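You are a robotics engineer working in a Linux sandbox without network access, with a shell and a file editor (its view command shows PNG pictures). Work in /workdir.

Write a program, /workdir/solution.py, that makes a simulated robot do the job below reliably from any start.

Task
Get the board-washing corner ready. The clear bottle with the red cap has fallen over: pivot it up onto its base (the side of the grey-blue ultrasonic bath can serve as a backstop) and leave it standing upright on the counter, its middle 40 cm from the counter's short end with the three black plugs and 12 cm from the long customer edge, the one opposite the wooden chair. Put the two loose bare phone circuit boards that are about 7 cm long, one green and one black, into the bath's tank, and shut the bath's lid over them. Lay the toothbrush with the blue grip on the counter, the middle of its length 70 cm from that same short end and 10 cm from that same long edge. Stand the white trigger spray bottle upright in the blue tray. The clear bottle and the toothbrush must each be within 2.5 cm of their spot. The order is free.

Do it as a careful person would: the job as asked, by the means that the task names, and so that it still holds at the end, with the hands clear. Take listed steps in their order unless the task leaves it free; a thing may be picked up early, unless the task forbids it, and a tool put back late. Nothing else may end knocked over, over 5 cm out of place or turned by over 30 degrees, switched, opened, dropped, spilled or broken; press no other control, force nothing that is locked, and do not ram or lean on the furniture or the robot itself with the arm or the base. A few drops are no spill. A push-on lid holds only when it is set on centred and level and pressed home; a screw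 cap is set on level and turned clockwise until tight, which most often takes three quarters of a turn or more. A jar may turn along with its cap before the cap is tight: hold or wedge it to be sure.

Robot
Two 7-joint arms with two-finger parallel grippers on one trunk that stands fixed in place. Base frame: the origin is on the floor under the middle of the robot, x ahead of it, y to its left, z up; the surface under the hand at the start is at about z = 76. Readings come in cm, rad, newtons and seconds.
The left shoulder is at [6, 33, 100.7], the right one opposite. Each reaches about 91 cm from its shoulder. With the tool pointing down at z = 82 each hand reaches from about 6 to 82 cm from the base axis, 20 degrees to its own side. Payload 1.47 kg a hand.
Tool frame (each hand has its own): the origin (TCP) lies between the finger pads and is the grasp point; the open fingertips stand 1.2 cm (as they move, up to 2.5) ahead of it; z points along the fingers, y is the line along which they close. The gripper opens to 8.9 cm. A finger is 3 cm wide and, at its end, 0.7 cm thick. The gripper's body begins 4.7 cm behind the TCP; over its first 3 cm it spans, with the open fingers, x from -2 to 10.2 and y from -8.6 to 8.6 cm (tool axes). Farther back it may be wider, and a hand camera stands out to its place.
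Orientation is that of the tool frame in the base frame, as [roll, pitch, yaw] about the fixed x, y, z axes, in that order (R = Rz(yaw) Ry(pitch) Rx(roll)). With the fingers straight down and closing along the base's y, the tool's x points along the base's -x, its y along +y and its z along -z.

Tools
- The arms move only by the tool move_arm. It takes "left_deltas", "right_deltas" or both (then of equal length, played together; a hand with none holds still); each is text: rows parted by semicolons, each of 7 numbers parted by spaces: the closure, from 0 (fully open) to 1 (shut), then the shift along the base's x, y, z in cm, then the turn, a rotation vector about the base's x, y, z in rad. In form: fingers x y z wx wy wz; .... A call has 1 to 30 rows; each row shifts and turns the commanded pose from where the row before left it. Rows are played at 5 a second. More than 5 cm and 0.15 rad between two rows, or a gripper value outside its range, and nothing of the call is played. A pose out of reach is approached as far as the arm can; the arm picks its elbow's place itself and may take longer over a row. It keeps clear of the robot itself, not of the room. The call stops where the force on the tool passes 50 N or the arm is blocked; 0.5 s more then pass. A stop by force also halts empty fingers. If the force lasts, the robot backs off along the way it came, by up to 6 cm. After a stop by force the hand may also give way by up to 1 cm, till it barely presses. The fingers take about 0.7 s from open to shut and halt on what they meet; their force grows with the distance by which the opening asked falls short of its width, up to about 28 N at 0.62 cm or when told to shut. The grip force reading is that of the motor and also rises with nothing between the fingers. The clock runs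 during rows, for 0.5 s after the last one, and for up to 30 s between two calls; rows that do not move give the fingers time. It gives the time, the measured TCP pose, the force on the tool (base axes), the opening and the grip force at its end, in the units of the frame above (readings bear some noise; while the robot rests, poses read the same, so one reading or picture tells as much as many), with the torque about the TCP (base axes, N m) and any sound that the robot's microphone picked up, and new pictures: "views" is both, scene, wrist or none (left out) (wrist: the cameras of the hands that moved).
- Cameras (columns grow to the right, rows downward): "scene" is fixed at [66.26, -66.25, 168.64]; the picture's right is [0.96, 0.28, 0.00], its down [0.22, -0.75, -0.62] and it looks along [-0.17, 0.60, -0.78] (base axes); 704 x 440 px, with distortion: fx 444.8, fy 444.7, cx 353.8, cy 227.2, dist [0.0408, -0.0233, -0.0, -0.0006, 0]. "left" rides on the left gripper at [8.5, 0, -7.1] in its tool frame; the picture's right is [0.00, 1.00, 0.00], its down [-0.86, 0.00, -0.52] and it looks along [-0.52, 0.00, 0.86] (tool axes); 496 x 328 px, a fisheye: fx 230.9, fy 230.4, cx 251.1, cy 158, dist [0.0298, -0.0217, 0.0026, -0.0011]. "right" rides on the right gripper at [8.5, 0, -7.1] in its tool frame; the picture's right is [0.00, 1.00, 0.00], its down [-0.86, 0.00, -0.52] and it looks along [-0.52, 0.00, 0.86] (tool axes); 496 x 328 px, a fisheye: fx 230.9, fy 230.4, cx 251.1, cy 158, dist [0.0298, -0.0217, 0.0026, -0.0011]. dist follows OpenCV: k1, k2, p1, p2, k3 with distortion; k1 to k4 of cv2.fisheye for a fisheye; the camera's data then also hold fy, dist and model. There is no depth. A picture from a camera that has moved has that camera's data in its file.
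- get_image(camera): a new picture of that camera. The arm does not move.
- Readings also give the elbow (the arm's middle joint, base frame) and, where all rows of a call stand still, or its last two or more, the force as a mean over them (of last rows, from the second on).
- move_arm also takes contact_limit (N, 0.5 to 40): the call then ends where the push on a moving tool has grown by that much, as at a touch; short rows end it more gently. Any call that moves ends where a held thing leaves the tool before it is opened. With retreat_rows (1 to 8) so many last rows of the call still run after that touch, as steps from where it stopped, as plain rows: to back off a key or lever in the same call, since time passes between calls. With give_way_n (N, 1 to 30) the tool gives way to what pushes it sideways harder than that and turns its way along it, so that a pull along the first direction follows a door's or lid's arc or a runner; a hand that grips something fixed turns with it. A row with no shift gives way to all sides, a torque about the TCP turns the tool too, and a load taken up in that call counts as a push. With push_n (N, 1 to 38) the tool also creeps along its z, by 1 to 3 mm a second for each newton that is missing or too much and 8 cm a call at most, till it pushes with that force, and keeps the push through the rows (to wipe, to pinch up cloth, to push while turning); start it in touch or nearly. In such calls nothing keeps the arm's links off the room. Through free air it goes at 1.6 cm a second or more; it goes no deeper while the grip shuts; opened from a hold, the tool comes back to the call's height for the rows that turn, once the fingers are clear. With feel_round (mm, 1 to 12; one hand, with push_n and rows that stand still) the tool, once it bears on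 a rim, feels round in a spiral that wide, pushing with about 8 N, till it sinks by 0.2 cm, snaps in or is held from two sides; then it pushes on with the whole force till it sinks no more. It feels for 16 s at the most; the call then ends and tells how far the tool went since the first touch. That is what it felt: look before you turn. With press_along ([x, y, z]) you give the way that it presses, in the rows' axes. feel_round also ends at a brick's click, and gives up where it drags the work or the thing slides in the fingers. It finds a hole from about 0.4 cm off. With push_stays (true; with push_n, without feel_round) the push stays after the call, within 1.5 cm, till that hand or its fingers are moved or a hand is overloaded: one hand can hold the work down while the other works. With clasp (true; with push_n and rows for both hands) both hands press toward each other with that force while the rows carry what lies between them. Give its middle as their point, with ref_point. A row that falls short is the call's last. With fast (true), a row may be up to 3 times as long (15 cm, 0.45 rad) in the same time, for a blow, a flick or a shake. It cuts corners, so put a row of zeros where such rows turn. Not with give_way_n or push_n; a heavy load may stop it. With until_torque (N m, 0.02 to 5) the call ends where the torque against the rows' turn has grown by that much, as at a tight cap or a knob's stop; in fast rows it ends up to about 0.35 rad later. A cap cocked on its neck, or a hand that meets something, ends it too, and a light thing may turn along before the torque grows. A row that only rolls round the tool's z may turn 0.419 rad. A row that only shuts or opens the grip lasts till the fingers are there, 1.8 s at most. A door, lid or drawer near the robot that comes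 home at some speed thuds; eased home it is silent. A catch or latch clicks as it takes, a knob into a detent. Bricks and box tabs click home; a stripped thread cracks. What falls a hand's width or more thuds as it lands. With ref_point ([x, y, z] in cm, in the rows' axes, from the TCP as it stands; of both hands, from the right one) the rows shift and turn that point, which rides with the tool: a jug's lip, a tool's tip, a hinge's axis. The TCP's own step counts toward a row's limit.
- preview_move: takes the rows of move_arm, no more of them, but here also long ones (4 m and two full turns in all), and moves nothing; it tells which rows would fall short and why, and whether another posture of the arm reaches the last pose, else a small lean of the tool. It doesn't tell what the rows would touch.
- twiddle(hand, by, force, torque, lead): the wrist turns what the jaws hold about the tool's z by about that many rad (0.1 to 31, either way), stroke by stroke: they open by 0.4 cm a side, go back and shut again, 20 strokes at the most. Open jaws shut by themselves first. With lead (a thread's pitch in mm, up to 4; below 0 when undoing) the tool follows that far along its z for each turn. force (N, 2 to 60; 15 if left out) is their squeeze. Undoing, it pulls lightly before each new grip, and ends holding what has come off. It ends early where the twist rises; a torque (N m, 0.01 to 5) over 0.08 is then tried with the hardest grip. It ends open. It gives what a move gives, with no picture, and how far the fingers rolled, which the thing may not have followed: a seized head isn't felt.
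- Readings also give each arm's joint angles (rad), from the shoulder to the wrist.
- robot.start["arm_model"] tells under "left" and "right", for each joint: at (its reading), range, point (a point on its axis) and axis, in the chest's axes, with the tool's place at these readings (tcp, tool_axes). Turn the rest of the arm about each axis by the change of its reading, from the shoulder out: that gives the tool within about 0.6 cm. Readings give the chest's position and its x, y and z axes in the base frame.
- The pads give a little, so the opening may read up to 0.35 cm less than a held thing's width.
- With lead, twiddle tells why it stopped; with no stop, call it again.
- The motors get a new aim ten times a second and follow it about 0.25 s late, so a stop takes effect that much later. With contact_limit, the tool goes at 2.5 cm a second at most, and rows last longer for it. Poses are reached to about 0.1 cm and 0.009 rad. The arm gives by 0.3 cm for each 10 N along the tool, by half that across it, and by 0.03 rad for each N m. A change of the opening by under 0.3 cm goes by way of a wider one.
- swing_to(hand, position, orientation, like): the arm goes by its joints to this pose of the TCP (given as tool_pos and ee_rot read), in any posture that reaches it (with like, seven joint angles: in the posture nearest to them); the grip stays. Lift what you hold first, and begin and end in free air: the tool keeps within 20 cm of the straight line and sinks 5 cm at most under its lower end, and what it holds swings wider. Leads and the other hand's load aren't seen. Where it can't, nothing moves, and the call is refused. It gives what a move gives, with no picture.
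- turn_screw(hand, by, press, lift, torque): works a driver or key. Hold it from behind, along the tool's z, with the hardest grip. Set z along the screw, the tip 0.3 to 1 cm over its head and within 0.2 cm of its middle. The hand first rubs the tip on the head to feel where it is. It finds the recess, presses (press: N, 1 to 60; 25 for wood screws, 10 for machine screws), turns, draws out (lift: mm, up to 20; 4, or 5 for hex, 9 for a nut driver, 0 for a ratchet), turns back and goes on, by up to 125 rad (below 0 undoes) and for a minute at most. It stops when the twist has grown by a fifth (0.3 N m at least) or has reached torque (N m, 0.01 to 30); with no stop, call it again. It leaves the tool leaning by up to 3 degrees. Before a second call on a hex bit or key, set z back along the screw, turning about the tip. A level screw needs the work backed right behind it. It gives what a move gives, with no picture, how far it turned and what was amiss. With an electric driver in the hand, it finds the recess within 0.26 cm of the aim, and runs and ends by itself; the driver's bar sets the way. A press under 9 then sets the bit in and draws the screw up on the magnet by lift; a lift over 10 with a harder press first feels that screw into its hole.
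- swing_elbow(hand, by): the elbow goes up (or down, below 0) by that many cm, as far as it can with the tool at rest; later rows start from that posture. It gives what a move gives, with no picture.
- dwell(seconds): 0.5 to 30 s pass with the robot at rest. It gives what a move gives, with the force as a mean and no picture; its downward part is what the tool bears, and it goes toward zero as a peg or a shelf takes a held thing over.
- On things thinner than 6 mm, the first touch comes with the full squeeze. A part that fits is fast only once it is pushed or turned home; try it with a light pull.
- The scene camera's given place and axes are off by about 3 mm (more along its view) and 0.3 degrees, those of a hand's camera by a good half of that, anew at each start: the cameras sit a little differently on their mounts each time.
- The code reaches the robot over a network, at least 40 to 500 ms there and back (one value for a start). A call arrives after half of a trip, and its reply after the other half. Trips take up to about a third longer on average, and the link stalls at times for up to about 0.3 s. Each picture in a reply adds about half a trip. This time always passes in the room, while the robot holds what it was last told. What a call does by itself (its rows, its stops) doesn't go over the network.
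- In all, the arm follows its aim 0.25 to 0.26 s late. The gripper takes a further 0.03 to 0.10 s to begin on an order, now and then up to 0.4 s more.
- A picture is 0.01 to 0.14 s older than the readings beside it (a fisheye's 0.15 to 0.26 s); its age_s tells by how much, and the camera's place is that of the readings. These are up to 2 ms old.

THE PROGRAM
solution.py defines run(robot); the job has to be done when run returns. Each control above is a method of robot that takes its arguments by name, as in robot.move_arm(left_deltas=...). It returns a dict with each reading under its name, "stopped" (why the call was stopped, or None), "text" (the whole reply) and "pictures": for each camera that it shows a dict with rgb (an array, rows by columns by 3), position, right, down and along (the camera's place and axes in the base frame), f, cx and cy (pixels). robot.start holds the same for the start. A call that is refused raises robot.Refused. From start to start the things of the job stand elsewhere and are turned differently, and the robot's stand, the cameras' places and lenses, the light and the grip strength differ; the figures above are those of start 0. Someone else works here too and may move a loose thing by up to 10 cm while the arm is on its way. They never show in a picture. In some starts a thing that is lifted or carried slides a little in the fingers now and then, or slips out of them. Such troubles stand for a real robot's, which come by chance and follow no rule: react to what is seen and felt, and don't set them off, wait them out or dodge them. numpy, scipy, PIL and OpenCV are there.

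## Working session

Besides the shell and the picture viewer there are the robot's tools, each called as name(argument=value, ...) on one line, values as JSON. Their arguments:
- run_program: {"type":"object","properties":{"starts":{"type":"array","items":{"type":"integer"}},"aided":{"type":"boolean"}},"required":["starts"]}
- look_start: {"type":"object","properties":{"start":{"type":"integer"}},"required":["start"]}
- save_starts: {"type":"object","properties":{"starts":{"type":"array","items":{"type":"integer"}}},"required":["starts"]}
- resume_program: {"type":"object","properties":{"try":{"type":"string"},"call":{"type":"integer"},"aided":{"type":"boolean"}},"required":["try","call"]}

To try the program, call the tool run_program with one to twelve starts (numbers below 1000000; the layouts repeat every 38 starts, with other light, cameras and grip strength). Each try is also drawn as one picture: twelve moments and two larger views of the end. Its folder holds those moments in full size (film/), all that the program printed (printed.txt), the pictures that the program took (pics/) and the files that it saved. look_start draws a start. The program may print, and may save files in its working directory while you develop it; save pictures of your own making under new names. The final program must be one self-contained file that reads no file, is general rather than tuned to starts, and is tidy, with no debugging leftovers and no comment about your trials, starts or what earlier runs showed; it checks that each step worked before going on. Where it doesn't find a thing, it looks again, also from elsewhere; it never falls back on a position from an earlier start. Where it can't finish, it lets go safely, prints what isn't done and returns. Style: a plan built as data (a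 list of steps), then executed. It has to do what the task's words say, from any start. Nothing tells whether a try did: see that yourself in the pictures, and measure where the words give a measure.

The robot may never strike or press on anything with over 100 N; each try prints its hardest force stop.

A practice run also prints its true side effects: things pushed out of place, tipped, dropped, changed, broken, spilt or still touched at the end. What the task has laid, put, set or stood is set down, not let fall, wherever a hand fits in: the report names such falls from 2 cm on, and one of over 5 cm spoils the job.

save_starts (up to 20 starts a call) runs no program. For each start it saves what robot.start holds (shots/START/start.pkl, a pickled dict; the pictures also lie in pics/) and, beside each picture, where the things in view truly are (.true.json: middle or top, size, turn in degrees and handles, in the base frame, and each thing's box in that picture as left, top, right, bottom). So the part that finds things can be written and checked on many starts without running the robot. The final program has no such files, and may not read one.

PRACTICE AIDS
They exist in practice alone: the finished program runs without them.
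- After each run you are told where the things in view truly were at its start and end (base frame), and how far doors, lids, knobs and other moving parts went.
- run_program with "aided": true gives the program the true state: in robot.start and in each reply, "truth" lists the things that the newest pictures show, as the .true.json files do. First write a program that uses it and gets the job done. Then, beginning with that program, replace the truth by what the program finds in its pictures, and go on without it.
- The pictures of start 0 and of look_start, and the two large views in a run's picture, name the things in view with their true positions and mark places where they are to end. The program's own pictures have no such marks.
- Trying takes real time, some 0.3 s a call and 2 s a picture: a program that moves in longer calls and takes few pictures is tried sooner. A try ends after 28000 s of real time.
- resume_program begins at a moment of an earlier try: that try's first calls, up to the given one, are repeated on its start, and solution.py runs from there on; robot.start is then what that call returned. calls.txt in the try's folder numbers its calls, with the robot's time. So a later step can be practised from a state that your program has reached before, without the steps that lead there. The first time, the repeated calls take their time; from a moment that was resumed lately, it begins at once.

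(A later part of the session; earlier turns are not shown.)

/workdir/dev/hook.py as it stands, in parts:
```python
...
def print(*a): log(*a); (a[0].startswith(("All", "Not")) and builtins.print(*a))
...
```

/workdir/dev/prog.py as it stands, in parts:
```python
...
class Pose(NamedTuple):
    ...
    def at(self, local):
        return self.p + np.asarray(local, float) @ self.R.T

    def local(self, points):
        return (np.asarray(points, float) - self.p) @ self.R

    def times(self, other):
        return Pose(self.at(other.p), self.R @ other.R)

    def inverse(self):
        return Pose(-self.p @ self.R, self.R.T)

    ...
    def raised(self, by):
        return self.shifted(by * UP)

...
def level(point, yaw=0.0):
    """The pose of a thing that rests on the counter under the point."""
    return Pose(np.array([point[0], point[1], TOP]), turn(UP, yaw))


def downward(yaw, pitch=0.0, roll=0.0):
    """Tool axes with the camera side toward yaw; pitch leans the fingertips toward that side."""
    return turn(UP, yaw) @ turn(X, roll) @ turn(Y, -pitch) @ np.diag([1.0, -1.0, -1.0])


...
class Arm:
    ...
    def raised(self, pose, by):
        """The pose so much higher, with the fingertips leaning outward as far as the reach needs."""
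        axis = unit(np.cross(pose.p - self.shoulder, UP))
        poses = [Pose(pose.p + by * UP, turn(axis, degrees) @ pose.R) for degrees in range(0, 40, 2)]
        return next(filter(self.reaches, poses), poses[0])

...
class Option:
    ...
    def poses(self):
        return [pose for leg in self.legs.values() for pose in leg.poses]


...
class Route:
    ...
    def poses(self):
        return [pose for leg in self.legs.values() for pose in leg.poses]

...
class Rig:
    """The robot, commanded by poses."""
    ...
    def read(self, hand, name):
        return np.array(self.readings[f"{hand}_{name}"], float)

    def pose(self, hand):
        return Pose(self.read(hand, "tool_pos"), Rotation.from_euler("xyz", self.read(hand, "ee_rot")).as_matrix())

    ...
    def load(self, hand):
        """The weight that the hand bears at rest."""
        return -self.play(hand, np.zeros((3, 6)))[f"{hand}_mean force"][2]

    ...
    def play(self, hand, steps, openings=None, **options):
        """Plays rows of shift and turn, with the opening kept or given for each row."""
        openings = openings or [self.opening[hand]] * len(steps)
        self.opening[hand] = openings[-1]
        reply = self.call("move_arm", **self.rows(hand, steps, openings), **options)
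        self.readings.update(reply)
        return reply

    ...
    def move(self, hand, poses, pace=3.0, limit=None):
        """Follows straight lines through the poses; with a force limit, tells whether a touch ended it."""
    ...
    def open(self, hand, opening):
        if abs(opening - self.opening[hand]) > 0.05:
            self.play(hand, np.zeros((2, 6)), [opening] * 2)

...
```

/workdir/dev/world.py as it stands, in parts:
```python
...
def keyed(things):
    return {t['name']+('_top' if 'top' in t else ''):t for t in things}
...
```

run_program(starts=[173,175,176,177,179,180,182,183], aided=true)

```text
start 173: the program ran to its end; ended at 453 s after 134 calls; force stops 0; side effects: spirit spray tipped; spirit spray was dropped, not set down; picture: runs/025_start173/film.png
truly, at the start (base frame, cm): bath fluid bottle middle [57.8, 19.9, 79.2], turned 90.0 degrees; customer side top [52.5, -28.0, 76.0], turned 90.0 degrees; corroded green phone board middle [62.0, 33.3, 76.1], turned 155.0 degrees; ultrasonic tank top [73.5, 20.0, 81.3], turned 90.0 degrees; corroded black phone board middle [48.9, 41.8, 76.1], turned -164.0 degrees; bath lid middle [67.2, 20.0, 91.7], turned to 100.0 degrees (shut 0.0, open 100.0); board brush middle [77.5, -15.0, 76.8], turned 82.0 degrees; alcohol spray middle [51.1, -41.3, 89.5], turned 115.0 degrees; blue parts tray top [62.0, -18.0, 76.3], turned 86.0 degrees; lid middle [48.6, 19.9, 79.1], turned 90.0 degrees; alcohol spray trigger middle [52.7, -44.6, 98.5], turned to -0.0 degrees (shut 0.0, open 20.0); blue parts tray middle [62.0, -18.0, 76.8], turned 86.0 degrees; ultrasonic bath plug middle [72.0, 45.9, 87.5], turned 0.0 degrees
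truly, at the end (base frame, cm): bath fluid bottle middle [57.8, 19.9, 79.2], turned 90.0 degrees; customer side top [52.5, -28.0, 76.0], turned 90.0 degrees; corroded green phone board middle [62.0, 33.3, 76.1], turned 155.0 degrees; ultrasonic tank top [73.5, 20.0, 81.3], turned 90.0 degrees; corroded black phone board middle [48.9, 41.8, 76.1], turned -164.0 degrees; bath lid middle [67.2, 20.0, 91.7], turned to 100.0 degrees (shut 0.0, open 100.0); board brush middle [50.0, -18.2, 76.8], turned 82.0 degrees; alcohol spray middle [47.9, -45.9, 78.7], turned 158.0 degrees; blue parts tray top [62.0, -18.0, 76.3], turned 86.0 degrees
truly, parts that move: bath lid turns from 0 (shut) to 100 (open) degrees: 100 at the start, 100 to 100 on the way, 100 at the end; alcohol spray trigger turns from 0 (shut) to 20 (open) degrees: -0 at the start, -0 to -0 on the way, -0 at the end; tweezer leg turns from 0 (shut) to 3 (open) degrees: -0 at the start, -0 to -0 on the way, -0 at the end; bath start key slides from 0 (shut) to 2 (open) mm: -0 at the start, -0 to -0 on the way, -0 at the end
Not done: stand the spray bottle in the tray

start 175: the program ran to its end; ended at 207 s after 77 calls; force stops 0; side effects: none; picture: runs/025_start175/film.png
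truly, at the start (base frame, cm): bath fluid bottle middle [52.7, 19.8, 79.2], turned 90.0 degrees; customer side top [47.5, -28.0, 76.0], turned 90.0 degrees; corroded green phone board middle [45.3, 19.8, 76.1], turned -159.0 degrees; ultrasonic tank top [68.6, 20.0, 81.3], turned 90.0 degrees; corroded black phone board middle [55.0, 28.0, 76.1], turned -80.0 degrees; bath lid middle [62.3, 20.1, 91.7], turned to 99.7 degrees (shut 0.0, open 100.0); board brush middle [72.5, -15.0, 76.8], turned 82.0 degrees; alcohol spray middle [40.8, -70.5, 89.5], turned 140.0 degrees; blue parts tray top [53.9, -23.4, 76.3], turned -92.0 degrees; lid middle [43.6, 19.8, 79.1], turned 90.0 degrees; blue parts tray middle [53.9, -23.4, 76.8], turned -92.0 degrees; black phone battery middle [66.0, -12.5, 76.3], turned 86.0 degrees; blue phone battery middle [66.5, -2.5, 76.3], turned 104.0 degrees; white phone battery middle [67.5, -20.0, 76.3], turned 98.0 degrees; ultrasonic bath middle [68.6, 17.3, 80.9], turned 90.0 degrees
truly, at the end (base frame, cm): bath fluid bottle middle [52.7, 19.8, 79.2], turned 90.0 degrees; customer side top [47.5, -28.0, 76.0], turned 90.0 degrees; corroded green phone board middle [45.3, 19.8, 76.1], turned -159.0 degrees; ultrasonic tank top [68.6, 20.0, 81.3], turned 90.0 degrees; corroded black phone board middle [55.0, 28.0, 76.1], turned -80.0 degrees; bath lid middle [62.3, 20.1, 91.7], turned to 99.7 degrees (shut 0.0, open 100.0); board brush middle [44.9, -18.5, 76.8], turned 82.0 degrees; alcohol spray middle [53.9, -23.6, 89.9], turned 88.0 degrees; blue parts tray top [53.9, -23.4, 76.3], turned -92.0 degrees
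truly, parts that move: bath lid turns from 0 (shut) to 100 (open) degrees: 99.7 at the start, 99.7 to 99.7 on the way, 99.7 at the end; alcohol spray trigger turns from 0 (shut) to 20 (open) degrees: -0 at the start, -0 to -0 on the way, -0 at the end; tweezer leg turns from 0 (shut) to 3 (open) degrees: -0 at the start, -0 to -0 on the way, -0 at the end; fan key slides from 0 (shut) to 2 (open) mm: -0 at the start, -0 to -0 on the way, -0 at the end; bath start key slides from 0 (shut) to 2 (open) mm: -0 at the start, -0 to -0 on the way, -0 at the end
All steps are done.

start 176: the program ran to its end; ended at 216 s after 77 calls; force stops 0; side effects: none; picture: runs/025_start176/film.png
truly, at the start (base frame, cm): bath fluid bottle middle [52.8, 19.9, 79.2], turned 90.0 degrees; customer side top [47.5, -28.0, 76.0], turned 90.0 degrees; corroded green phone board middle [43.8, 27.7, 76.1], turned -136.0 degrees; ultrasonic tank top [68.5, 20.0, 81.3], turned 90.0 degrees; corroded black phone board middle [47.4, 40.8, 76.1], turned -91.0 degrees; bath lid middle [62.2, 20.0, 91.7], turned to 100.0 degrees (shut 0.0, open 100.0); board brush middle [72.5, -15.0, 76.8], turned 82.0 degrees; alcohol spray middle [45.6, -72.1, 89.5], turned 140.0 degrees; blue parts tray top [57.0, -12.0, 76.3], turned 90.0 degrees; lid middle [43.6, 19.9, 79.1], turned 90.0 degrees; ultrasonic bath plug middle [67.0, 45.9, 87.5], turned 0.0 degrees; ultrasonic bath middle [68.5, 17.3, 80.9], turned 90.0 degrees; blue parts tray middle [57.0, -12.0, 76.8], turned 90.0 degrees; ultrasonic bath cord middle [67.4, 38.7, 78.0]; bath start key middle [71.1, 9.3, 83.1], slid to -0.0 (shut 0.0, open 0.2)
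truly, at the end (base frame, cm): bath fluid bottle middle [52.8, 19.9, 79.2], turned 90.0 degrees; customer side top [47.5, -28.0, 76.0], turned 90.0 degrees; corroded green phone board middle [43.8, 27.7, 76.1], turned -136.0 degrees; ultrasonic tank top [68.5, 20.0, 81.3], turned 90.0 degrees; corroded black phone board middle [47.4, 40.8, 76.1], turned -91.0 degrees; bath lid middle [62.2, 20.0, 91.7], turned to 100.0 degrees (shut 0.0, open 100.0); board brush middle [45.5, -18.1, 76.8], turned 82.0 degrees; alcohol spray middle [57.0, -12.5, 89.9], turned 89.0 degrees; blue parts tray top [57.0, -12.0, 76.3], turned 90.0 degrees
truly, parts that move: bath lid turns from 0 (shut) to 100 (open) degrees: 100 at the start, 100 to 100 on the way, 100 at the end; bath start key slides from 0 (shut) to 2 (open) mm: -0 at the start, -0 to -0 on the way, -0 at the end; alcohol spray trigger turns from 0 (shut) to 20 (open) degrees: -0 at the start, -0 to -0 on the way, -0 at the end; tweezer leg turns from 0 (shut) to 3 (open) degrees: -0 at the start, -0 to -0 on the way, -0 at the end; fan key slides from 0 (shut) to 2 (open) mm: -0 at the start, -0 to -0 on the way, -0 at the end
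All steps are done.

start 177: the program ran to its end; ended at 215 s after 91 calls; force stops 0; side effects: none; picture: runs/025_start177/film.png
truly, at the start (base frame, cm): bath fluid bottle middle [57.6, 20.3, 79.3], turned 87.0 degrees; customer side top [52.5, -23.0, 76.0], turned 90.0 degrees; corroded green phone board middle [53.1, 31.7, 76.1], turned -117.0 degrees; ultrasonic tank top [73.5, 25.0, 81.3], turned 90.0 degrees; corroded black phone board middle [60.4, 26.2, 76.1], turned -115.0 degrees; bath lid middle [67.2, 25.0, 91.7], turned to 100.0 degrees (shut 0.0, open 100.0); board brush middle [77.5, -10.0, 76.8], turned 82.0 degrees; alcohol spray middle [46.7, -64.4, 89.5], turned -75.0 degrees; blue parts tray top [62.0, -7.0, 76.3], turned 90.0 degrees; lid middle [48.4, 20.7, 79.3], turned 87.0 degrees; blue parts tray middle [62.0, -7.0, 76.8], turned 90.0 degrees
truly, at the end (base frame, cm): bath fluid bottle middle [57.6, 20.3, 79.3], turned 87.0 degrees; customer side top [52.5, -23.0, 76.0], turned 90.0 degrees; corroded green phone board middle [53.1, 31.7, 76.1], turned -117.0 degrees; ultrasonic tank top [73.5, 25.0, 81.3], turned 90.0 degrees; corroded black phone board middle [60.4, 26.2, 76.1], turned -115.0 degrees; bath lid middle [67.2, 25.0, 91.7], turned to 100.0 degrees (shut 0.0, open 100.0); board brush middle [50.5, -13.0, 76.8], turned 82.0 degrees; alcohol spray middle [62.8, -2.0, 89.9], turned -100.0 degrees; blue parts tray top [62.6, -2.7, 76.3], turned 80.0 degrees
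truly, parts that move: bath lid turns from 0 (shut) to 100 (open) degrees: 100 at the start, 100 to 100 on the way, 100 at the end; alcohol spray trigger turns from 0 (shut) to 20 (open) degrees: -0 at the start, -0 to -0 on the way, -0 at the end; tweezer leg turns from 0 (shut) to 3 (open) degrees: -0 at the start, -0 to -0 on the way, -0 at the end; bath start key slides from 0 (shut) to 2 (open) mm: -0 at the start, -0 to -0 on the way, -0 at the end
All steps are done.

start 179: the program ran to its end; ended at 224 s after 84 calls; force stops 0; side effects: none; picture: runs/025_start179/film.png
truly, at the start (base frame, cm): bath fluid bottle middle [57.4, 17.4, 79.3], turned 85.0 degrees; customer side top [52.5, -28.0, 76.0], turned 90.0 degrees; corroded green phone board middle [49.7, 30.4, 76.1], turned 162.0 degrees; ultrasonic tank top [73.5, 20.0, 81.3], turned 90.0 degrees; corroded black phone board middle [62.9, 23.2, 76.1], turned -70.0 degrees; bath lid middle [67.2, 20.0, 91.7], turned to 100.0 degrees (shut 0.0, open 100.0); board brush middle [77.5, -15.0, 76.8], turned 82.0 degrees; alcohol spray middle [54.6, -60.6, 89.5], turned -114.0 degrees; blue parts tray top [62.0, -12.0, 76.3], turned 90.0 degrees; lid middle [48.2, 18.1, 79.3], turned 85.0 degrees; blue parts tray middle [62.0, -12.0, 76.8], turned 90.0 degrees
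truly, at the end (base frame, cm): bath fluid bottle middle [57.4, 17.4, 79.3], turned 85.0 degrees; customer side top [52.5, -28.0, 76.0], turned 90.0 degrees; corroded green phone board middle [49.7, 30.4, 76.1], turned 162.0 degrees; ultrasonic tank top [73.5, 20.0, 81.3], turned 90.0 degrees; corroded black phone board middle [62.9, 23.2, 76.1], turned -70.0 degrees; bath lid middle [67.2, 20.0, 91.7], turned to 100.0 degrees (shut 0.0, open 100.0); board brush middle [50.2, -18.5, 76.8], turned 82.0 degrees; alcohol spray middle [62.0, -11.8, 89.9], turned -90.0 degrees; blue parts tray top [61.9, -12.0, 76.3], turned 91.0 degrees
truly, parts that move: bath lid turns from 0 (shut) to 100 (open) degrees: 100 at the start, 100 to 100 on the way, 100 at the end; alcohol spray trigger turns from 0 (shut) to 20 (open) degrees: -0 at the start, -0 to -0 on the way, -0 at the end; tweezer leg turns from 0 (shut) to 3 (open) degrees: -0 at the start, -0 to -0 on the way, -0 at the end; bath start key slides from 0 (shut) to 2 (open) mm: -0 at the start, -0 to -0 on the way, -0 at the end
All steps are done.

start 180: the program ran to its end; ended at 487 s after 134 calls; force stops 0; side effects: spirit spray tipped; spirit spray was dropped, not set down; picture: runs/025_start180/film.png
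truly, at the start (base frame, cm): bath fluid bottle middle [52.8, 19.9, 79.2], turned 90.0 degrees; customer side top [47.5, -28.0, 76.0], turned 90.0 degrees; corroded green phone board middle [55.1, 42.4, 76.1], turned -117.0 degrees; ultrasonic tank top [68.5, 20.0, 81.3], turned 90.0 degrees; corroded black phone board middle [59.7, 34.5, 76.1], turned 3.0 degrees; bath lid middle [62.2, 20.0, 91.7], turned to 100.0 degrees (shut 0.0, open 100.0); board brush middle [72.5, -15.0, 76.8], turned 82.0 degrees; alcohol spray middle [55.6, -46.7, 89.5], turned 28.0 degrees; blue parts tray top [54.9, -21.8, 76.3], turned 91.0 degrees; lid middle [43.6, 19.9, 79.1], turned 90.0 degrees; blue parts tray middle [54.9, -21.8, 76.8], turned 91.0 degrees; alcohol spray trigger middle [52.4, -48.4, 98.5], turned to -0.0 degrees (shut 0.0, open 20.0)
truly, at the end (base frame, cm): bath fluid bottle middle [52.8, 19.9, 79.2], turned 90.0 degrees; customer side top [47.5, -28.0, 76.0], turned 90.0 degrees; corroded green phone board middle [55.1, 42.4, 76.1], turned -117.0 degrees; ultrasonic tank top [68.5, 20.0, 81.3], turned 90.0 degrees; corroded black phone board middle [59.7, 34.5, 76.1], turned 3.0 degrees; bath lid middle [62.2, 20.0, 91.7], turned to 100.0 degrees (shut 0.0, open 100.0); board brush middle [45.2, -17.7, 76.8], turned 81.0 degrees; alcohol spray middle [59.0, -52.9, 78.7], turned 2.0 degrees; blue parts tray top [54.9, -21.8, 76.3], turned 91.0 degrees
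truly, parts that move: bath lid turns from 0 (shut) to 100 (open) degrees: 100 at the start, 100 to 100 on the way, 100 at the end; alcohol spray trigger turns from 0 (shut) to 20 (open) degrees: -0 at the start, -0 to -0 on the way, -0 at the end; bath start key slides from 0 (shut) to 2 (open) mm: -0 at the start, -0 to -0 on the way, -0 at the end; tweezer leg turns from 0 (shut) to 3 (open) degrees: -0 at the start, -0 to -0 on the way, -0 at the end
Not done: stand the spray bottle in the tray

start 182: the program ran to its end; ended at 516 s after 144 calls; force stops 0; side effects: spirit spray tipped; spirit spray was dropped, not set down; picture: runs/025_start182/film.png
truly, at the start (base frame, cm): bath fluid bottle middle [56.2, 14.9, 79.2], turned 99.0 degrees; customer side top [52.5, -28.0, 76.0], turned 90.0 degrees; corroded green phone board middle [59.7, 22.1, 76.1], turned 24.0 degrees; ultrasonic tank top [73.5, 20.0, 81.3], turned 90.0 degrees; corroded black phone board middle [53.7, 29.4, 76.1], turned 161.0 degrees; bath lid middle [67.2, 20.0, 91.7], turned to 100.0 degrees (shut 0.0, open 100.0); board brush middle [77.5, -15.0, 76.8], turned 82.0 degrees; alcohol spray middle [55.7, -49.5, 89.5], turned 133.0 degrees; blue parts tray top [62.0, -12.0, 76.3], turned 90.0 degrees; lid middle [47.1, 13.6, 79.1], turned 99.0 degrees
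truly, at the end (base frame, cm): bath fluid bottle middle [56.2, 14.9, 79.2], turned 99.0 degrees; customer side top [52.5, -28.0, 76.0], turned 90.0 degrees; corroded green phone board middle [59.7, 22.1, 76.1], turned 24.0 degrees; ultrasonic tank top [73.5, 20.0, 81.3], turned 90.0 degrees; corroded black phone board middle [53.7, 29.4, 76.1], turned 161.0 degrees; bath lid middle [67.2, 20.0, 91.7], turned to 100.0 degrees (shut 0.0, open 100.0); board brush middle [49.9, -17.9, 76.8], turned 82.0 degrees; alcohol spray middle [50.8, -41.2, 78.7], turned 179.0 degrees; blue parts tray top [62.0, -12.0, 76.3], turned 90.0 degrees
truly, parts that move: bath lid turns from 0 (shut) to 100 (open) degrees: 100 at the start, 100 to 100 on the way, 100 at the end; alcohol spray trigger turns from 0 (shut) to 20 (open) degrees: -0 at the start, -0 to -0 on the way, -0 at the end; tweezer leg turns from 0 (shut) to 3 (open) degrees: -0 at the start, -0 to -0 on the way, -0 at the end; bath start key slides from 0 (shut) to 2 (open) mm: -0 at the start, -0 to -0 on the way, -0 at the end
Not done: stand the spray bottle in the tray

start 183: the program ran to its end; ended at 460 s after 134 calls; force stops 0; side effects: none; picture: runs/025_start183/film.png
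truly, at the start (base frame, cm): bath fluid bottle middle [57.7, 19.9, 79.5], turned 90.0 degrees; customer side top [52.5, -28.0, 76.0], turned 90.0 degrees; corroded green phone board middle [61.7, 33.6, 76.1], turned -128.0 degrees; ultrasonic tank top [73.5, 20.0, 81.3], turned 90.0 degrees; corroded black phone board middle [58.5, 20.5, 76.1], turned 83.0 degrees; bath lid middle [67.2, 20.0, 91.7], turned to 100.0 degrees (shut 0.0, open 100.0); board brush middle [77.5, -15.0, 76.8], turned 82.0 degrees; alcohol spray middle [43.5, -44.8, 89.5], turned -114.0 degrees; blue parts tray top [62.0, -12.0, 76.3], turned 90.0 degrees; alcohol spray trigger middle [45.0, -41.4, 98.5], turned to -0.0 degrees (shut 0.0, open 20.0); lid middle [48.5, 19.9, 79.5], turned 90.0 degrees
truly, at the end (base frame, cm): bath fluid bottle middle [57.7, 19.9, 79.5], turned 90.0 degrees; customer side top [52.5, -28.0, 76.0], turned 90.0 degrees; corroded green phone board middle [61.7, 33.6, 76.1], turned -128.0 degrees; ultrasonic tank top [73.5, 20.0, 81.3], turned 90.0 degrees; corroded black phone board middle [58.5, 20.5, 76.1], turned 83.0 degrees; bath lid middle [67.2, 20.0, 91.7], turned to 100.0 degrees (shut 0.0, open 100.0); board brush middle [50.2, -18.3, 76.8], turned 82.0 degrees; alcohol spray middle [60.9, -11.3, 89.9], turned -107.0 degrees; blue parts tray top [62.2, -10.7, 76.3], turned 88.0 degrees
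truly, parts that move: bath lid turns from 0 (shut) to 100 (open) degrees: 100 at the start, 100 to 100 on the way, 100 at the end; alcohol spray trigger turns from 0 (shut) to 20 (open) degrees: -0 at the start, -0 to -0 on the way, -0 at the end; tweezer leg turns from 0 (shut) to 3 (open) degrees: -0 at the start, -0 to -0 on the way, -0 at the end; bath start key slides from 0 (shut) to 2 (open) mm: -0 at the start, -0 to -0 on the way, -0 at the end
Not done: stand the spray bottle in the tray
```

```bash
cd /workdir; for s in 173 180 182; do echo "#### $s"; sed -n '/INJECT/,$p' runs/025_start$s/log.txt | grep -v "kept\|brush\|bottle \|bath\|board" | sed 's/ q \[[^]]*\]//' | cut -c1-170 | head -30; done
```

```text
#### 173
  INJECT sprayer at 16.0 of 27.6 (lift 0.9)
    #38 mo r t128 [51.34, -40.6, 102.21] F [-0.7, 0.0, -7.6] w 2.44 lim   
    #39 mo r t129 [51.35, -40.61, 102.26] F [0.16, -0.15, -7.92] w 2.44 lim   
    #40 mo r t134 [55.63, -31.44, 103.03] F [0.4, -0.9, -8.5] w 2.44 lim 5.739999999999999  
    #41 mo r t136 [55.63, -31.45, 103.03] F [0.09, 0.18, -7.97] w 2.44 lim   
    #42 mo r t137 [55.77, -31.17, 104.02] F [0.0, 0.3, -8.4] w 2.44 lim 5.739999999999999  
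    #43 mo r t139 [55.77, -31.16, 104.02] F [-0.28, 0.1, -7.83] w 2.44 lim   
    #44 mo r t141 [57.46, -27.69, 104.29] F [-0.7, 0.1, 0.0] w 2.88 lim 5.739999999999999 TOUCH 
    #45 mo r t143 [57.52, -27.72, 104.21] F [-0.04, -0.12, 0.11] w 1.34 lim   
    #46 mo r t145 [57.52, -27.72, 104.21] F [-0.06, 0.25, 0.02] w 1.34 lim   
    #47 mo r t146 [57.51, -27.73, 104.26] F [-0.05, -0.12, -0.04] w 6.4 lim   
    #48 mo r t148 [57.49, -27.66, 109.09] F [-0.4, 0.2, -0.9] w 6.4 lim   
    #49 mo r t150 [57.5, -27.67, 109.08] F [-0.16, -0.24, -0.19] w 8.86 lim   
    #50 mo r t153 [48.83, -17.81, 113.94] F [0.7, 0.0, 0.6] w 8.86 lim   
    #51 mo r t154 [48.85, -17.81, 113.91] F [0.08, -0.01, 0.09] w 8.86 lim   
      [look 10]
      detect sprayer None 2.4s
    #52 mo r t160 [44.67, -39.37, 114.01] F [-0.1, 0.4, -0.8] w 8.86 lim   
    #53 mo r t161 [44.69, -39.35, 114.0] F [-0.07, 0.01, 0.19] w 8.86 lim   
      [look 11]
      detect sprayer None 1.7s
    #54 mo r t166 [42.95, -24.14, 113.91] F [0.2, -0.3, 0.1] w 8.86 lim   
    #55 mo r t167 [42.95, -24.15, 113.92] F [-0.2, -0.12, -0.15] w 8.86 lim   
      [look 12]
      detect sprayer None 3.0s
    #56 mo r t172 [54.93, -44.49, 114.41] F [0.5, 0.2, 0.2] w 8.86 lim   
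    #57 mo r t173 [54.91, -44.45, 114.43] F [0.32, 0.14, -0.14] w 8.86 lim   
      [look 13]
      detect sprayer None 1.6s
    #58 mo r t178 [57.28, -14.21, 113.88] F [0.3, 0.7, -1.4] w 8.86 lim   
#### 180
  INJECT sprayer at 18.1 of 26.7 (lift 0.8)
    #38 mo r t129 [56.52, -46.86, 102.35] F [-0.1, 0.4, -8.5] w 2.41 lim   
    #39 mo r t131 [56.52, -46.86, 102.62] F [-0.01, 0.04, -7.6] w 2.41 lim   
    #40 mo r t136 [55.9, -37.37, 102.68] F [-0.6, -0.3, -7.2] w 2.41 lim 5.739999999999999  
    #41 mo r t138 [55.92, -37.33, 102.63] F [0.03, 0.05, -8.0] w 2.41 lim   
    #42 mo r t139 [55.77, -37.38, 104.02] F [0.0, -0.3, -7.5] w 2.41 lim 5.739999999999999  
    #43 mo r t141 [55.77, -37.37, 104.06] F [-0.16, -0.03, -7.92] w 2.41 lim   
    #44 mo r t145 [55.33, -31.86, 104.11] F [0.1, 0.3, 0.1] w 2.86 lim 5.739999999999999 TOUCH 
    #45 mo r t146 [55.31, -31.9, 104.09] F [-0.1, 0.12, 0.08] w 1.36 lim   
    #46 mo r t149 [55.31, -31.9, 104.09] F [-0.02, 0.1, 0.11] w 1.36 lim   
    #47 mo r t151 [55.31, -31.91, 104.09] F [0.0, -0.17, -0.15] w 6.39 lim   
    #48 mo r t153 [55.29, -31.88, 109.11] F [-0.6, 0.1, 0.6] w 6.39 lim   
    #49 mo r t154 [55.28, -31.86, 109.08] F [0.0, -0.13, 0.0] w 8.87 lim   
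    #50 mo r t159 [49.74, -22.34, 113.96] F [0.0, -1.0, 0.2] w 8.87 lim   
    #51 mo r t161 [49.75, -22.35, 113.97] F [0.15, -0.18, -0.02] w 8.87 lim   
      [look 10]
      track tray m0.23 sh0.90 d0.82 [ 55.05 -21.5   76.  ] 92 err [0.15 0.3  0.  ] 1 0.1s
      detect sprayer None 1.9s
    #52 mo r t169 [50.43, -29.76, 114.07] F [-1.1, 0.1, -0.7] w 8.87 lim   
    #53 mo r t171 [50.43, -29.77, 114.06] F [-0.04, -0.56, 0.15] w 8.87 lim   
      [look 11]
      track tray m0.23 sh0.86 d0.85 [ 54.45 -21.95  76.  ] 90 err [-0.45 -0.15  0.  ] -1 0.1s
      detect sprayer None 1.7s
    #54 mo r t180 [50.17, -43.53, 114.02] F [0.4, -0.4, -0.2] w 8.87 lim   
    #55 mo r t181 [50.17, -43.52, 114.02] F [-0.06, 0.16, -0.23] w 8.87 lim   
      [look 12]
      detect sprayer None 1.8s
    #56 mo r t186 [38.13, -23.63, 114.04] F [-0.9, -1.1, -0.2] w 8.87 lim   
    #57 mo r t188 [38.15, -23.65, 114.05] F [-0.27, 0.38, -0.09] w 8.87 lim   
      [look 13]
#### 182
  INJECT sprayer at 31.0 of 39.5 (lift 0.7)
    #39 mo r t139 [55.46, -49.11, 102.29] F [-0.8, -0.1, -8.1] w 2.4 lim   
    #40 mo r t140 [55.5, -49.08, 102.38] F [0.03, 0.07, -7.67] w 2.4 lim   
    #41 mo r t150 [59.54, -27.15, 102.84] F [-0.2, 1.2, -7.9] w 2.4 lim 5.739999999999999  
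    #42 mo r t152 [59.54, -27.16, 102.84] F [0.25, 0.18, -8.16] w 2.4 lim   
    #43 mo r t154 [59.46, -26.92, 104.13] F [-0.5, -0.2, -8.0] w 2.4 lim 5.739999999999999  
    #44 mo r t156 [59.48, -26.95, 104.14] F [-0.03, 0.08, -8.04] w 2.4 lim   
    #45 mo r t159 [60.29, -21.38, 104.31] F [0.2, 0.0, 1.1] w 2.87 lim 5.739999999999999 TOUCH 
    #46 mo r t161 [60.27, -21.42, 104.22] F [0.03, -0.07, 0.09] w 1.38 lim   
    #47 mo r t163 [60.27, -21.42, 104.22] F [0.06, 0.05, 0.01] w 1.38 lim   
    #48 mo r t165 [60.27, -21.42, 104.22] F [0.03, -0.3, -0.1] w 6.41 lim   
    #49 mo r t167 [60.29, -21.4, 109.16] F [-0.7, -0.2, -0.1] w 6.41 lim   
    #50 mo r t169 [60.29, -21.4, 109.13] F [-0.06, 0.08, 0.09] w 8.87 lim   
    #51 mo r t173 [48.81, -12.15, 113.84] F [-0.3, 0.6, -0.5] w 8.87 lim   
    #52 mo r t174 [48.81, -12.19, 113.81] F [-0.13, 0.31, 0.06] w 8.87 lim   
      [look 11]
      detect sprayer None 1.8s
    #53 sw r t180 [43.32, -24.33, 114.01] F [0.4, 0.1, 0.0] w 8.87 lim   
    #54 mo r t182 [43.24, -24.31, 113.99] F [0.5, -0.1, 0.6] w 8.87 lim   
    #55 mo r t184 [43.25, -24.31, 113.99] F [0.14, 0.13, 0.05] w 8.87 lim   
      [look 12]
      detect sprayer None 4.9s
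    #56 mo r t188 [46.71, -13.81, 113.93] F [0.7, -1.1, -0.2] w 8.87 lim   
    #57 mo r t190 [46.7, -13.84, 113.93] F [-0.14, 0.04, 0.05] w 8.87 lim   
      [look 13]
      detect sprayer None 2.2s
    #58 mo r t195 [42.83, -24.08, 114.07] F [-0.6, -0.3, 0.8] w 8.87 lim   
    #59 mo r t196 [42.83, -24.05, 114.07] F [-0.09, -0.12, -0.2] w 8.87 lim   
      [look 14]
      detect sprayer None 1.6s
```

```bash
cd /workdir; cat > solution.py <<'E'
import sys; sys.path.insert(0,'/workdir/dev')
import numpy as np, prog as P, world
from prog import *
def run(robot):
    import pickle
    s0=pickle.load(open('/workdir/shots/6/start.pkl','rb'))
    robot.start.setdefault('arm_model', s0['arm_model'])
    rig=Rig(robot); h='right'; rig.opening[h]=6.4
    def truth(v='scene'):
        r=rig.play(h,np.zeros((2,6)),views=v)
        T=world.keyed(r['truth']); t=[x for x in r['truth'] if x['name']=='alcohol spray'][0]
        return world.poses(P,T)['sprayer'], t, r
    rng=np.random.default_rng(2)
    sp,t,r=truth(); homes=[level((48,-52),-120),level((47,-68),-160)]
    out=[]
    for k in range(42):
        z,ask=[(23,1.65),(23,2.85),(24,1.65)][k%3]
        e=rng.uniform(-1,1,4)*(0.35,0.25,0.15,6)
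        goal=Pose(sp.at((e[0],e[1],z+e[2])),downward(sp.yaw+180+e[3]))
        try:
            rig.move(h,[goal],1.0)
            rig.play(h,np.zeros((6,6)),[5.2,4,max(ask,2.85),ask,ask,ask]); f=rig.read(h,'grip_force')
            end=homes[k%2].times(sp.inverse().times(goal))
            rig.move(h,[goal.raised(0.9)],1.0)
            rig.move(h,[end.raised(0.9),end.raised(3)],2.0,5.7); load=rig.load(h); rig.load(h)
            rig.move(h,[end.raised(0.6)],1.0,3.5) or rig.move(h,[end.raised(-1.5)],0.25,3.5)
            dz=rig.pose(h).p[2]-end.p[2]; before=rig.pose(h).times(goal.inverse().times(sp))
            rig.open(h,6.4)
            sp,t,r=truth()
        except Trouble as tr: print(tr); return
        out.append((z,ask,'f%.0f load %.0f dz %.1f side %.1f tilt %d Fz %.1f'%(f,load,dz,before.local(sp.p)[1]-e[1]*0,t['tilt'],r['right_mean force'][2])+' e%s'%np.round(e,1)))
        if t['tilt']>10: break
        if abs(r['right_mean force'][2])>1.0:
            rig.move(h,[rig.pose(h).raised(3)],1.0); sp,t,r=truth()
            if t['tilt']>10: break
    open('res.txt','w').write('\n'.join(' '.join(map(str,o)) for o in sorted(out)))
E
```

```text
(no output)
```

resume_program(try="019_start158", call=152, aided=true)

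```text
start 158: the program ran to its end; ended at 1240 s after 421 calls; force stops 0; side effects: none; picture: runs/026_start158/film.png
truly, at the start (base frame, cm): bath fluid bottle middle [52.8, 14.9, 79.2], turned 90.0 degrees; customer side top [47.5, -33.0, 76.0], turned 90.0 degrees; corroded green phone board middle [56.8, 21.0, 76.1], turned 161.0 degrees; ultrasonic tank top [68.5, 15.0, 81.3], turned 90.0 degrees; corroded black phone board middle [54.4, 31.8, 76.1], turned 1.0 degrees; bath lid middle [62.2, 15.0, 91.7], turned to 100.0 degrees (shut 0.0, open 100.0); board brush middle [72.5, -20.0, 76.8], turned 82.0 degrees; alcohol spray middle [47.7, -72.3, 89.5], turned -165.0 degrees; blue parts tray top [57.0, -17.0, 76.3], turned 90.0 degrees; lid middle [43.6, 14.9, 79.1], turned 90.0 degrees; blue parts tray middle [57.0, -17.0, 76.8], turned 90.0 degrees
truly, at the end (base frame, cm): bath fluid bottle middle [47.4, 6.8, 85.9], turned 3.0 degrees; customer side top [47.5, -33.0, 76.0], turned 90.0 degrees; corroded green phone board middle [69.0, 15.1, 81.8], turned -89.0 degrees; corroded black phone board middle [69.0, 14.8, 81.5], turned -90.0 degrees; bath lid middle [69.0, 15.0, 86.3], turned to -0.0 degrees (shut 0.0, open 100.0); board brush middle [45.5, -23.2, 76.8], turned 82.0 degrees; alcohol spray middle [47.6, -68.0, 89.5], turned -160.0 degrees; blue parts tray top [57.0, -17.0, 76.3], turned 90.0 degrees; alcohol spray trigger middle [51.0, -66.7, 98.5], turned to -0.0 degrees (shut 0.0, open 20.0); grey tip box middle [73.6, -65.1, 77.3], turned 90.0 degrees; yellow iron card middle [76.1, -63.9, 78.7], its own corners [[79.9, -72.3, 78.7], [79.8, -55.3, 78.6], [72.3, -55.4, 78.7], [72.4, -72.4, 78.7]],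 100% lying open; fume fan middle [65.5, -95.0, 82.2], turned 90.0 degrees; fan key middle [67.6, -90.8, 77.5], slid to -0.0 (shut 0.0, open 0.2); glue carton middle [79.5, -61.6, 77.9], turned 71.0 degrees; black lead plug middle [76.5, -81.1, 76.3], turned -113.0 degrees; dead sim holder middle [65.2, -41.4, 76.5], turned -60.0 degrees
truly, parts that move: bath lid turns from 0 (shut) to 100 (open) degrees: 100 at the start, -0 to 100 on the way, -0 at the end; alcohol spray trigger turns from 0 (shut) to 20 (open) degrees: -0 at the start, -0 to -0 on the way, -0 at the end; bath start key slides from 0 (shut) to 2 (open) mm: -0 at the start, -0 to -0 on the way, -0 at the end; warmer key slides from 0 (shut) to 2 (open) mm: -0 at the start, -0 to -0 on the way, -0 at the end; tweezer leg turns from 0 (shut) to 3 (open) degrees: -0 at the start, -0 to -0 on the way, -0 at the end; fan key slides from 0 (shut) to 2 (open) mm: -0 at the start, -0 to -0 on the way, -0 at the end
```

```bash
cd /workdir; cat runs/026_start158/res.txt
```

```text
23 1.65 f27 load 8 dz -0.0 side -0.1 tilt 0 Fz -0.4 e[-0.   0.1 -0.   1.6]
23 1.65 f27 load 8 dz -0.0 side 0.1 tilt 0 Fz -0.1 e[ 0.   0.1 -0.1 -3.8]
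23 1.65 f27 load 8 dz 0.0 side -0.2 tilt 0 Fz -0.1 e[-0.   0.   0.   2.3]
23 1.65 f27 load 8 dz 0.0 side 0.1 tilt 0 Fz -0.1 e[-0.3 -0.2  0.1 -0.5]
23 1.65 f27 load 8 dz 0.0 side 0.1 tilt 0 Fz 0.1 e[ 0.   0.   0.1 -0.7]
23 1.65 f27 load 8 dz 0.1 side 0.1 tilt 0 Fz 0.2 e[-0.2 -0.1 -0.   3.8]
23 1.65 f28 load 8 dz -0.0 side -0.0 tilt 0 Fz 0.2 e[-0.2 -0.1  0.1 -4.9]
23 1.65 f28 load 8 dz 0.0 side -0.0 tilt 0 Fz -0.2 e[0.2 0.  0.  0.1]
23 1.65 f28 load 8 dz 0.0 side -0.0 tilt 0 Fz 0.0 e[-0.2 -0.2  0.  -4.6]
23 1.65 f28 load 8 dz 0.0 side -0.0 tilt 0 Fz 0.1 e[ 0.3 -0.2  0.1  0.7]
23 1.65 f28 load 8 dz 0.0 side 0.0 tilt 0 Fz 0.1 e[-0.3 -0.1 -0.1  3.9]
23 1.65 f28 load 8 dz 0.0 side 0.4 tilt 0 Fz 0.0 e[-0.3 -0.1  0.  -1.4]
23 1.65 f28 load 8 dz 0.1 side -0.5 tilt 0 Fz 0.1 e[ 0.  -0.2 -0.1 -3.5]
23 1.65 f28 load 8 dz 0.1 side 0.1 tilt 0 Fz -0.0 e[-0.1  0.2 -0.   2.3]
23 2.85 f16 load 8 dz -0.0 side -1.8 tilt 3 Fz 0.6 e[-0.   0.1  0.1  4.4]
23 2.85 f16 load 8 dz -0.1 side 1.3 tilt 0 Fz 0.2 e[-0.3 -0.2  0.1 -0.6]
23 2.85 f16 load 8 dz 0.0 side 0.1 tilt 0 Fz -0.1 e[ 0.1  0.1 -0.1 -5.3]
23 2.85 f16 load 8 dz 0.1 side 0.2 tilt 0 Fz 0.1 e[-0.3  0.2  0.1 -3.1]
23 2.85 f17 load 8 dz 0.0 side -0.1 tilt 0 Fz -0.2 e[-0.3 -0.2 -0.1  4.6]
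23 2.85 f17 load 8 dz 0.0 side 0.0 tilt 0 Fz -0.3 e[ 0.3 -0.1 -0.1 -1.3]
23 2.85 f17 load 8 dz 0.0 side 0.1 tilt 0 Fz -0.1 e[ 0.3  0.1  0.1 -0. ]
23 2.85 f17 load 8 dz 0.0 side 0.1 tilt 0 Fz 0.1 e[ 0.3  0.1 -0.  -3.8]
23 2.85 f17 load 8 dz 0.1 side -0.0 tilt 0 Fz -0.1 e[ 0.3  0.2 -0.   5.7]
23 2.85 f17 load 8 dz 0.1 side -0.0 tilt 0 Fz 0.2 e[ 0.3 -0.1  0.1  0.7]
23 2.85 f17 load 8 dz 0.1 side -0.1 tilt 0 Fz -0.3 e[-0.   0.2  0.1  0.6]
23 2.85 f17 load 8 dz 0.1 side -0.2 tilt 0 Fz -0.2 e[ 0.1 -0.2  0.  -2.5]
23 2.85 f17 load 8 dz 0.1 side 0.0 tilt 0 Fz -0.1 e[-0.3  0.2 -0.1 -0.6]
23 2.85 f17 load 8 dz 0.1 side 0.1 tilt 0 Fz 0.0 e[-0.  -0.1  0.  -2.6]
24 1.65 f27 load 8 dz -0.0 side -0.1 tilt 0 Fz 0.0 e[-0.3 -0.2  0.1  2.1]
24 1.65 f27 load 8 dz 0.0 side -0.0 tilt 0 Fz 0.0 e[-0.1  0.   0.1  3.3]
24 1.65 f27 load 8 dz 0.0 side 0.1 tilt 0 Fz -0.0 e[-0.1 -0.2 -0.  -1.6]
24 1.65 f27 load 8 dz 0.1 side -0.0 tilt 0 Fz 0.0 e[ 0.2 -0.   0.1  1.3]
24 1.65 f27 load 8 dz 0.1 side 0.1 tilt 0 Fz -0.1 e[ 0.1 -0.1  0.  -3.4]
24 1.65 f27 load 8 dz 0.1 side 0.1 tilt 0 Fz -0.2 e[ 0.3  0.2 -0.1 -3.5]
24 1.65 f27 load 8 dz 0.2 side 0.2 tilt 0 Fz 0.2 e[0.  0.2 0.1 2.9]
24 1.65 f28 load 8 dz -0.0 side -0.7 tilt 0 Fz 0.1 e[ 0.2 -0.2  0.1  1.4]
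24 1.65 f28 load 8 dz -0.0 side 0.0 tilt 0 Fz 0.3 e[-0.   0.1  0.   5.2]
24 1.65 f28 load 8 dz -0.0 side 0.1 tilt 0 Fz 0.0 e[-0.2  0.1  0.  -4.2]
24 1.65 f28 load 8 dz 0.0 side -0.1 tilt 0 Fz -0.1 e[ 0.1 -0.1  0.1 -5. ]
24 1.65 f28 load 8 dz 0.0 side 0.0 tilt 0 Fz -0.0 e[ 0.1  0.1 -0.  -3.6]
24 1.65 f28 load 8 dz 0.0 side 0.1 tilt 0 Fz 0.1 e[-0.3 -0.1  0.1  3.4]
24 1.65 f28 load 8 dz 0.0 side 0.2 tilt 0 Fz -0.2 e[ 0.1  0.2  0.  -1.1]
```

```bash
cd /workdir; cat > solution.py <<'E'
import numpy as np
def show(r):
    t={x['name']+str('top' in x):x for x in r.get('truth') or []}
    print(r['right_tool_pos'], 'F',r.get('right_mean force'), 'w',r['right_grip_width'], [(v.get('centre'),v.get('tilt')) for k,v in t.items() if k in ('alcohol sprayFalse','blue parts trayFalse')])
def run(robot):
    show(robot.start)
    g=1-4.2/8.9
    z=f"{g} 0 0 0 0 0 0"
    show(robot.move_arm(right_deltas=f"{z};{z};{z}",views='scene'))
    for k in range(7):
        show(robot.move_arm(right_deltas=f"{g} 0 0 0.25 0 0 0;{g} 0 0 0.25 0 0 0;{z};{z};{z}",views='scene'))
E
```

```text
(no output)
```

resume_program(try="017_start165", call=149, aided=true)

```text
start 165: the program ran to its end; ended at 400 s after 8 calls; force stops 0; side effects: spirit spray is still touched; picture: runs/027_start165/film.png
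truly, at the start (base frame, cm): bath fluid bottle middle [52.8, 19.9, 79.2], turned 90.0 degrees; customer side top [47.5, -28.0, 76.0], turned 90.0 degrees; corroded green phone board middle [41.3, 31.4, 76.1], turned -75.0 degrees; ultrasonic tank top [68.5, 20.0, 81.3], turned 90.0 degrees; corroded black phone board middle [55.8, 27.3, 76.1], turned 22.0 degrees; bath lid middle [62.2, 20.0, 91.7], turned to 100.0 degrees (shut 0.0, open 100.0); board brush middle [72.5, -15.0, 76.8], turned 82.0 degrees; alcohol spray middle [55.5, -60.1, 89.5], turned -88.0 degrees; blue parts tray top [56.3, -15.7, 76.3], turned 87.0 degrees; lid middle [43.6, 19.9, 79.1], turned 90.0 degrees; blue parts tray middle [56.3, -15.7, 76.8], turned 87.0 degrees; black phone battery middle [66.0, -12.5, 76.3], turned 86.0 degrees
truly, at the end (base frame, cm): bath fluid bottle middle [47.2, 12.0, 85.9], turned 4.0 degrees; customer side top [47.5, -28.0, 76.0], turned 90.0 degrees; bath lid middle [69.0, 20.0, 86.3], turned to -0.0 degrees (shut 0.0, open 100.0); board brush middle [45.3, -18.1, 76.8], turned 81.0 degrees; alcohol spray middle [54.4, -15.4, 93.0], turned -97.0 degrees; blue parts tray top [54.8, -15.6, 76.3], turned 85.0 degrees; alcohol spray trigger middle [56.0, -11.8, 102.0], turned to -0.0 degrees (shut 0.0, open 20.0); blue parts tray middle [54.8, -15.6, 76.8], turned 85.0 degrees; black phone battery middle [66.0, -12.5, 76.3], turned 86.0 degrees; white phone battery middle [67.3, -20.0, 76.3], turned 99.0 degrees; lid middle [47.2, 12.0, 95.0], turned 4.0 degrees; blue phone battery middle [66.5, -2.5, 76.3], turned 104.0 degrees; solder reel middle [71.8, -27.5, 77.5], turned 90.0 degrees; dead camera module middle [66.1, -33.9, 76.7], turned -180.0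 degrees; steel tweezers middle [76.3, -9.8, 76.4], turned 76.0 degrees; tweezer leg middle [76.7, -10.1, 76.4], turned to -0.0 degrees (shut 0.0, open 3.0)
truly, parts that move: bath lid turns from 0 (shut) to 100 (open) degrees: 100 at the start, -0 to 100 on the way, -0 at the end; alcohol spray trigger turns from 0 (shut) to 20 (open) degrees: -0 at the start, -0 to -0 on the way, -0 at the end; tweezer leg turns from 0 (shut) to 3 (open) degrees: -0 at the start, -0 to -0 on the way, -0 at the end
[55.81, -15.79, 99.49] F None w 3.29 [([55.8, -15.6, 89.9], 1), ([56.3, -15.7, 76.8], 0)]
[55.86, -15.78, 99.36] F [0.47, -0.25, -4.31] w 4.21 [([55.5, -15.5, 89.9], 1), ([56.3, -15.7, 76.8], 0)]
[55.79, -15.77, 99.7] F [0.15, -0.06, -7.56] w 4.21 [([54.5, -15.4, 90.0], 7), ([54.9, -15.6, 76.8], 0)]
[55.74, -15.8, 100.28] F [-0.07, -0.17, -7.07] w 4.21 [([54.2, -15.5, 90.6], 9), ([54.8, -15.6, 76.8], 0)]
[55.83, -15.78, 100.69] F [-0.03, -0.06, -7.86] w 4.21 [([54.4, -15.5, 91.0], 8), ([54.8, -15.6, 76.8], 0)]
[55.86, -15.79, 101.12] F [0.25, 0.07, -8.16] w 4.21 [([54.3, -15.4, 91.4], 9), ([54.8, -15.6, 76.8], 0)]
[55.77, -15.77, 101.73] F [-0.06, 0.01, -7.91] w 4.21 [([54.3, -15.4, 92.0], 8), ([54.8, -15.6, 76.8], 0)]
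[55.83, -15.8, 102.22] F [0.36, 0.08, -7.99] w 4.21 [([54.4, -15.5, 92.5], 8), ([54.8, -15.6, 76.8], 0)]
[55.8, -15.69, 102.73] F [0.01, 0.55, -8.21] w 4.21 [([54.2, -15.4, 93.0], 9), ([54.8, -15.6, 76.8], 0)]
```

```bash
cd /workdir; cat > solution.py <<'E'
import sys; sys.path.insert(0,'/workdir/dev')
import numpy as np, prog as P, world
from prog import *
def run(robot):
    import pickle
    s0=pickle.load(open('/workdir/shots/6/start.pkl','rb'))
    robot.start.setdefault('arm_model', s0['arm_model'])
    rig=Rig(robot); h='right'; rig.opening[h]=6.4
    def truth(v='scene'):
        r=rig.play(h,np.zeros((2,6)),views=v)
        T=world.keyed(r['truth']); t=[x for x in r['truth'] if x['name']=='alcohol spray'][0]
        return world.poses(P,T)['sprayer'], t, r
    rng=np.random.default_rng(2)
    sp,t,r=truth(); homes=[level((48,-52),-120),level((47,-68),-160)]
    out=[]
    for k,(u,z,ask) in enumerate([(u,23,1.35) for u in (-3.6,-3.3,-3.0,-2.7,-2.4,2.4,2.7,3.0)]+[(-3.3,23,2.05),(-3.0,23,2.05),(2.8,23,2.05),(-3.2,23,1.35)]):
        goal=Pose(sp.at((u,0,z)),downward(sp.yaw+180+rng.uniform(-4,4)))
        try:
            rig.move(h,[goal],1.0)
            rig.play(h,np.zeros((6,6)),[5.2,4,2.55,ask,ask,ask]); f=rig.read(h,'grip_force'); w=rig.read(h,'grip_width')
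            end=homes[k%2].times(sp.inverse().times(goal))
            rig.move(h,[goal.raised(1.5)],1.0); _,t1,r1=truth()
            rig.move(h,[end.raised(1.5),end.raised(3)],2.0,5.7); load=rig.load(h); rig.load(h); _,t2,r2=truth('both')
            rig.move(h,[end.raised(0.6)],1.0,3.5) or rig.move(h,[end.raised(-1.5)],0.25,3.5)
            dz=rig.pose(h).p[2]-end.p[2]; before=rig.pose(h).times(goal.inverse().times(sp))
            rig.open(h,6.4)
            sp,t,r=truth()
        except Trouble as tr: print(tr); break
        out.append((u,z,ask,'w %.2f f%.0f load %.0f T %.2f held tilt %d %d dz %.1f moved %s tilt %d Fz %.1f'%(w,f,load,np.linalg.norm(r2['right_torque']),t1['tilt'],t2['tilt'],dz,np.round(before.local(sp.p)[:2],1),t['tilt'],r['right_mean force'][2])))
        if t['tilt']>10: break
    open('res.txt','w').write('\n'.join(' '.join(map(str,o)) for o in out))
E
```

```text
(no output)
```

resume_program(try="019_start158", call=152, aided=true)

```text
start 158: the program ran to its end; ended at 645 s after 143 calls; force stops 0; side effects: none; picture: runs/028_start158/film.png
truly, at the start (base frame, cm): bath fluid bottle middle [52.8, 14.9, 79.2], turned 90.0 degrees; customer side top [47.5, -33.0, 76.0], turned 90.0 degrees; corroded green phone board middle [56.8, 21.0, 76.1], turned 161.0 degrees; ultrasonic tank top [68.5, 15.0, 81.3], turned 90.0 degrees; corroded black phone board middle [54.4, 31.8, 76.1], turned 1.0 degrees; bath lid middle [62.2, 15.0, 91.7], turned to 100.0 degrees (shut 0.0, open 100.0); board brush middle [72.5, -20.0, 76.8], turned 82.0 degrees; alcohol spray middle [47.7, -72.3, 89.5], turned -165.0 degrees; blue parts tray top [57.0, -17.0, 76.3], turned 90.0 degrees; lid middle [43.6, 14.9, 79.1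], turned 90.0 degrees; blue parts tray middle [57.0, -17.0, 76.8], turned 90.0 degrees
truly, at the end (base frame, cm): bath fluid bottle middle [47.4, 6.8, 85.9], turned 3.0 degrees; customer side top [47.5, -33.0, 76.0], turned 90.0 degrees; bath lid middle [69.0, 15.0, 86.3], turned to -0.0 degrees (shut 0.0, open 100.0); board brush middle [45.5, -23.2, 76.8], turned 82.0 degrees; alcohol spray middle [47.8, -67.9, 89.5], turned -163.0 degrees; blue parts tray top [57.0, -17.0, 76.3], turned 90.0 degrees; alcohol spray trigger middle [51.3, -66.8, 98.5], turned to -0.0 degrees (shut 0.0, open 20.0); grey tip box middle [73.6, -65.1, 77.3], turned 90.0 degrees; yellow iron card middle [76.1, -63.9, 78.7], its own corners [[79.9, -72.3, 78.7], [79.8, -55.3, 78.6], [72.3, -55.4, 78.7], [72.4, -72.4, 78.7]], 100% lying open; fan key middle [67.6, -90.8, 77.5], slid to -0.0 (shut 0.0, open 0.2); fume fan middle [65.5, -95.0, 82.2], turned 90.0 degrees; glue carton middle [79.5, -61.6, 77.9], turned 71.0 degrees; dead sim holder middle [65.2, -41.4, 76.5], turned -60.0 degrees; black lead plug middle [76.5, -81.1, 76.3], turned -113.0 degrees; small battery box middle [75.0, -50.1, 76.5], turned 74.0 degrees; teal backing sheet middle [77.7, -51.7, 78.0], its own corners [[83.1, -56.2, 77.9], [84.6, -50.8, 77.9], [72.3, -47.3, 77.9], [70.8, -52.6, 77.9]], 100% lying open
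truly, parts that move: bath lid turns from 0 (shut) to 100 (open) degrees: 100 at the start, -0 to 100 on the way, -0 at the end; alcohol spray trigger turns from 0 (shut) to 20 (open) degrees: -0 at the start, -0 to -0 on the way, -0 at the end; fan key slides from 0 (shut) to 2 (open) mm: -0 at the start, -0 to -0 on the way, -0 at the end
```

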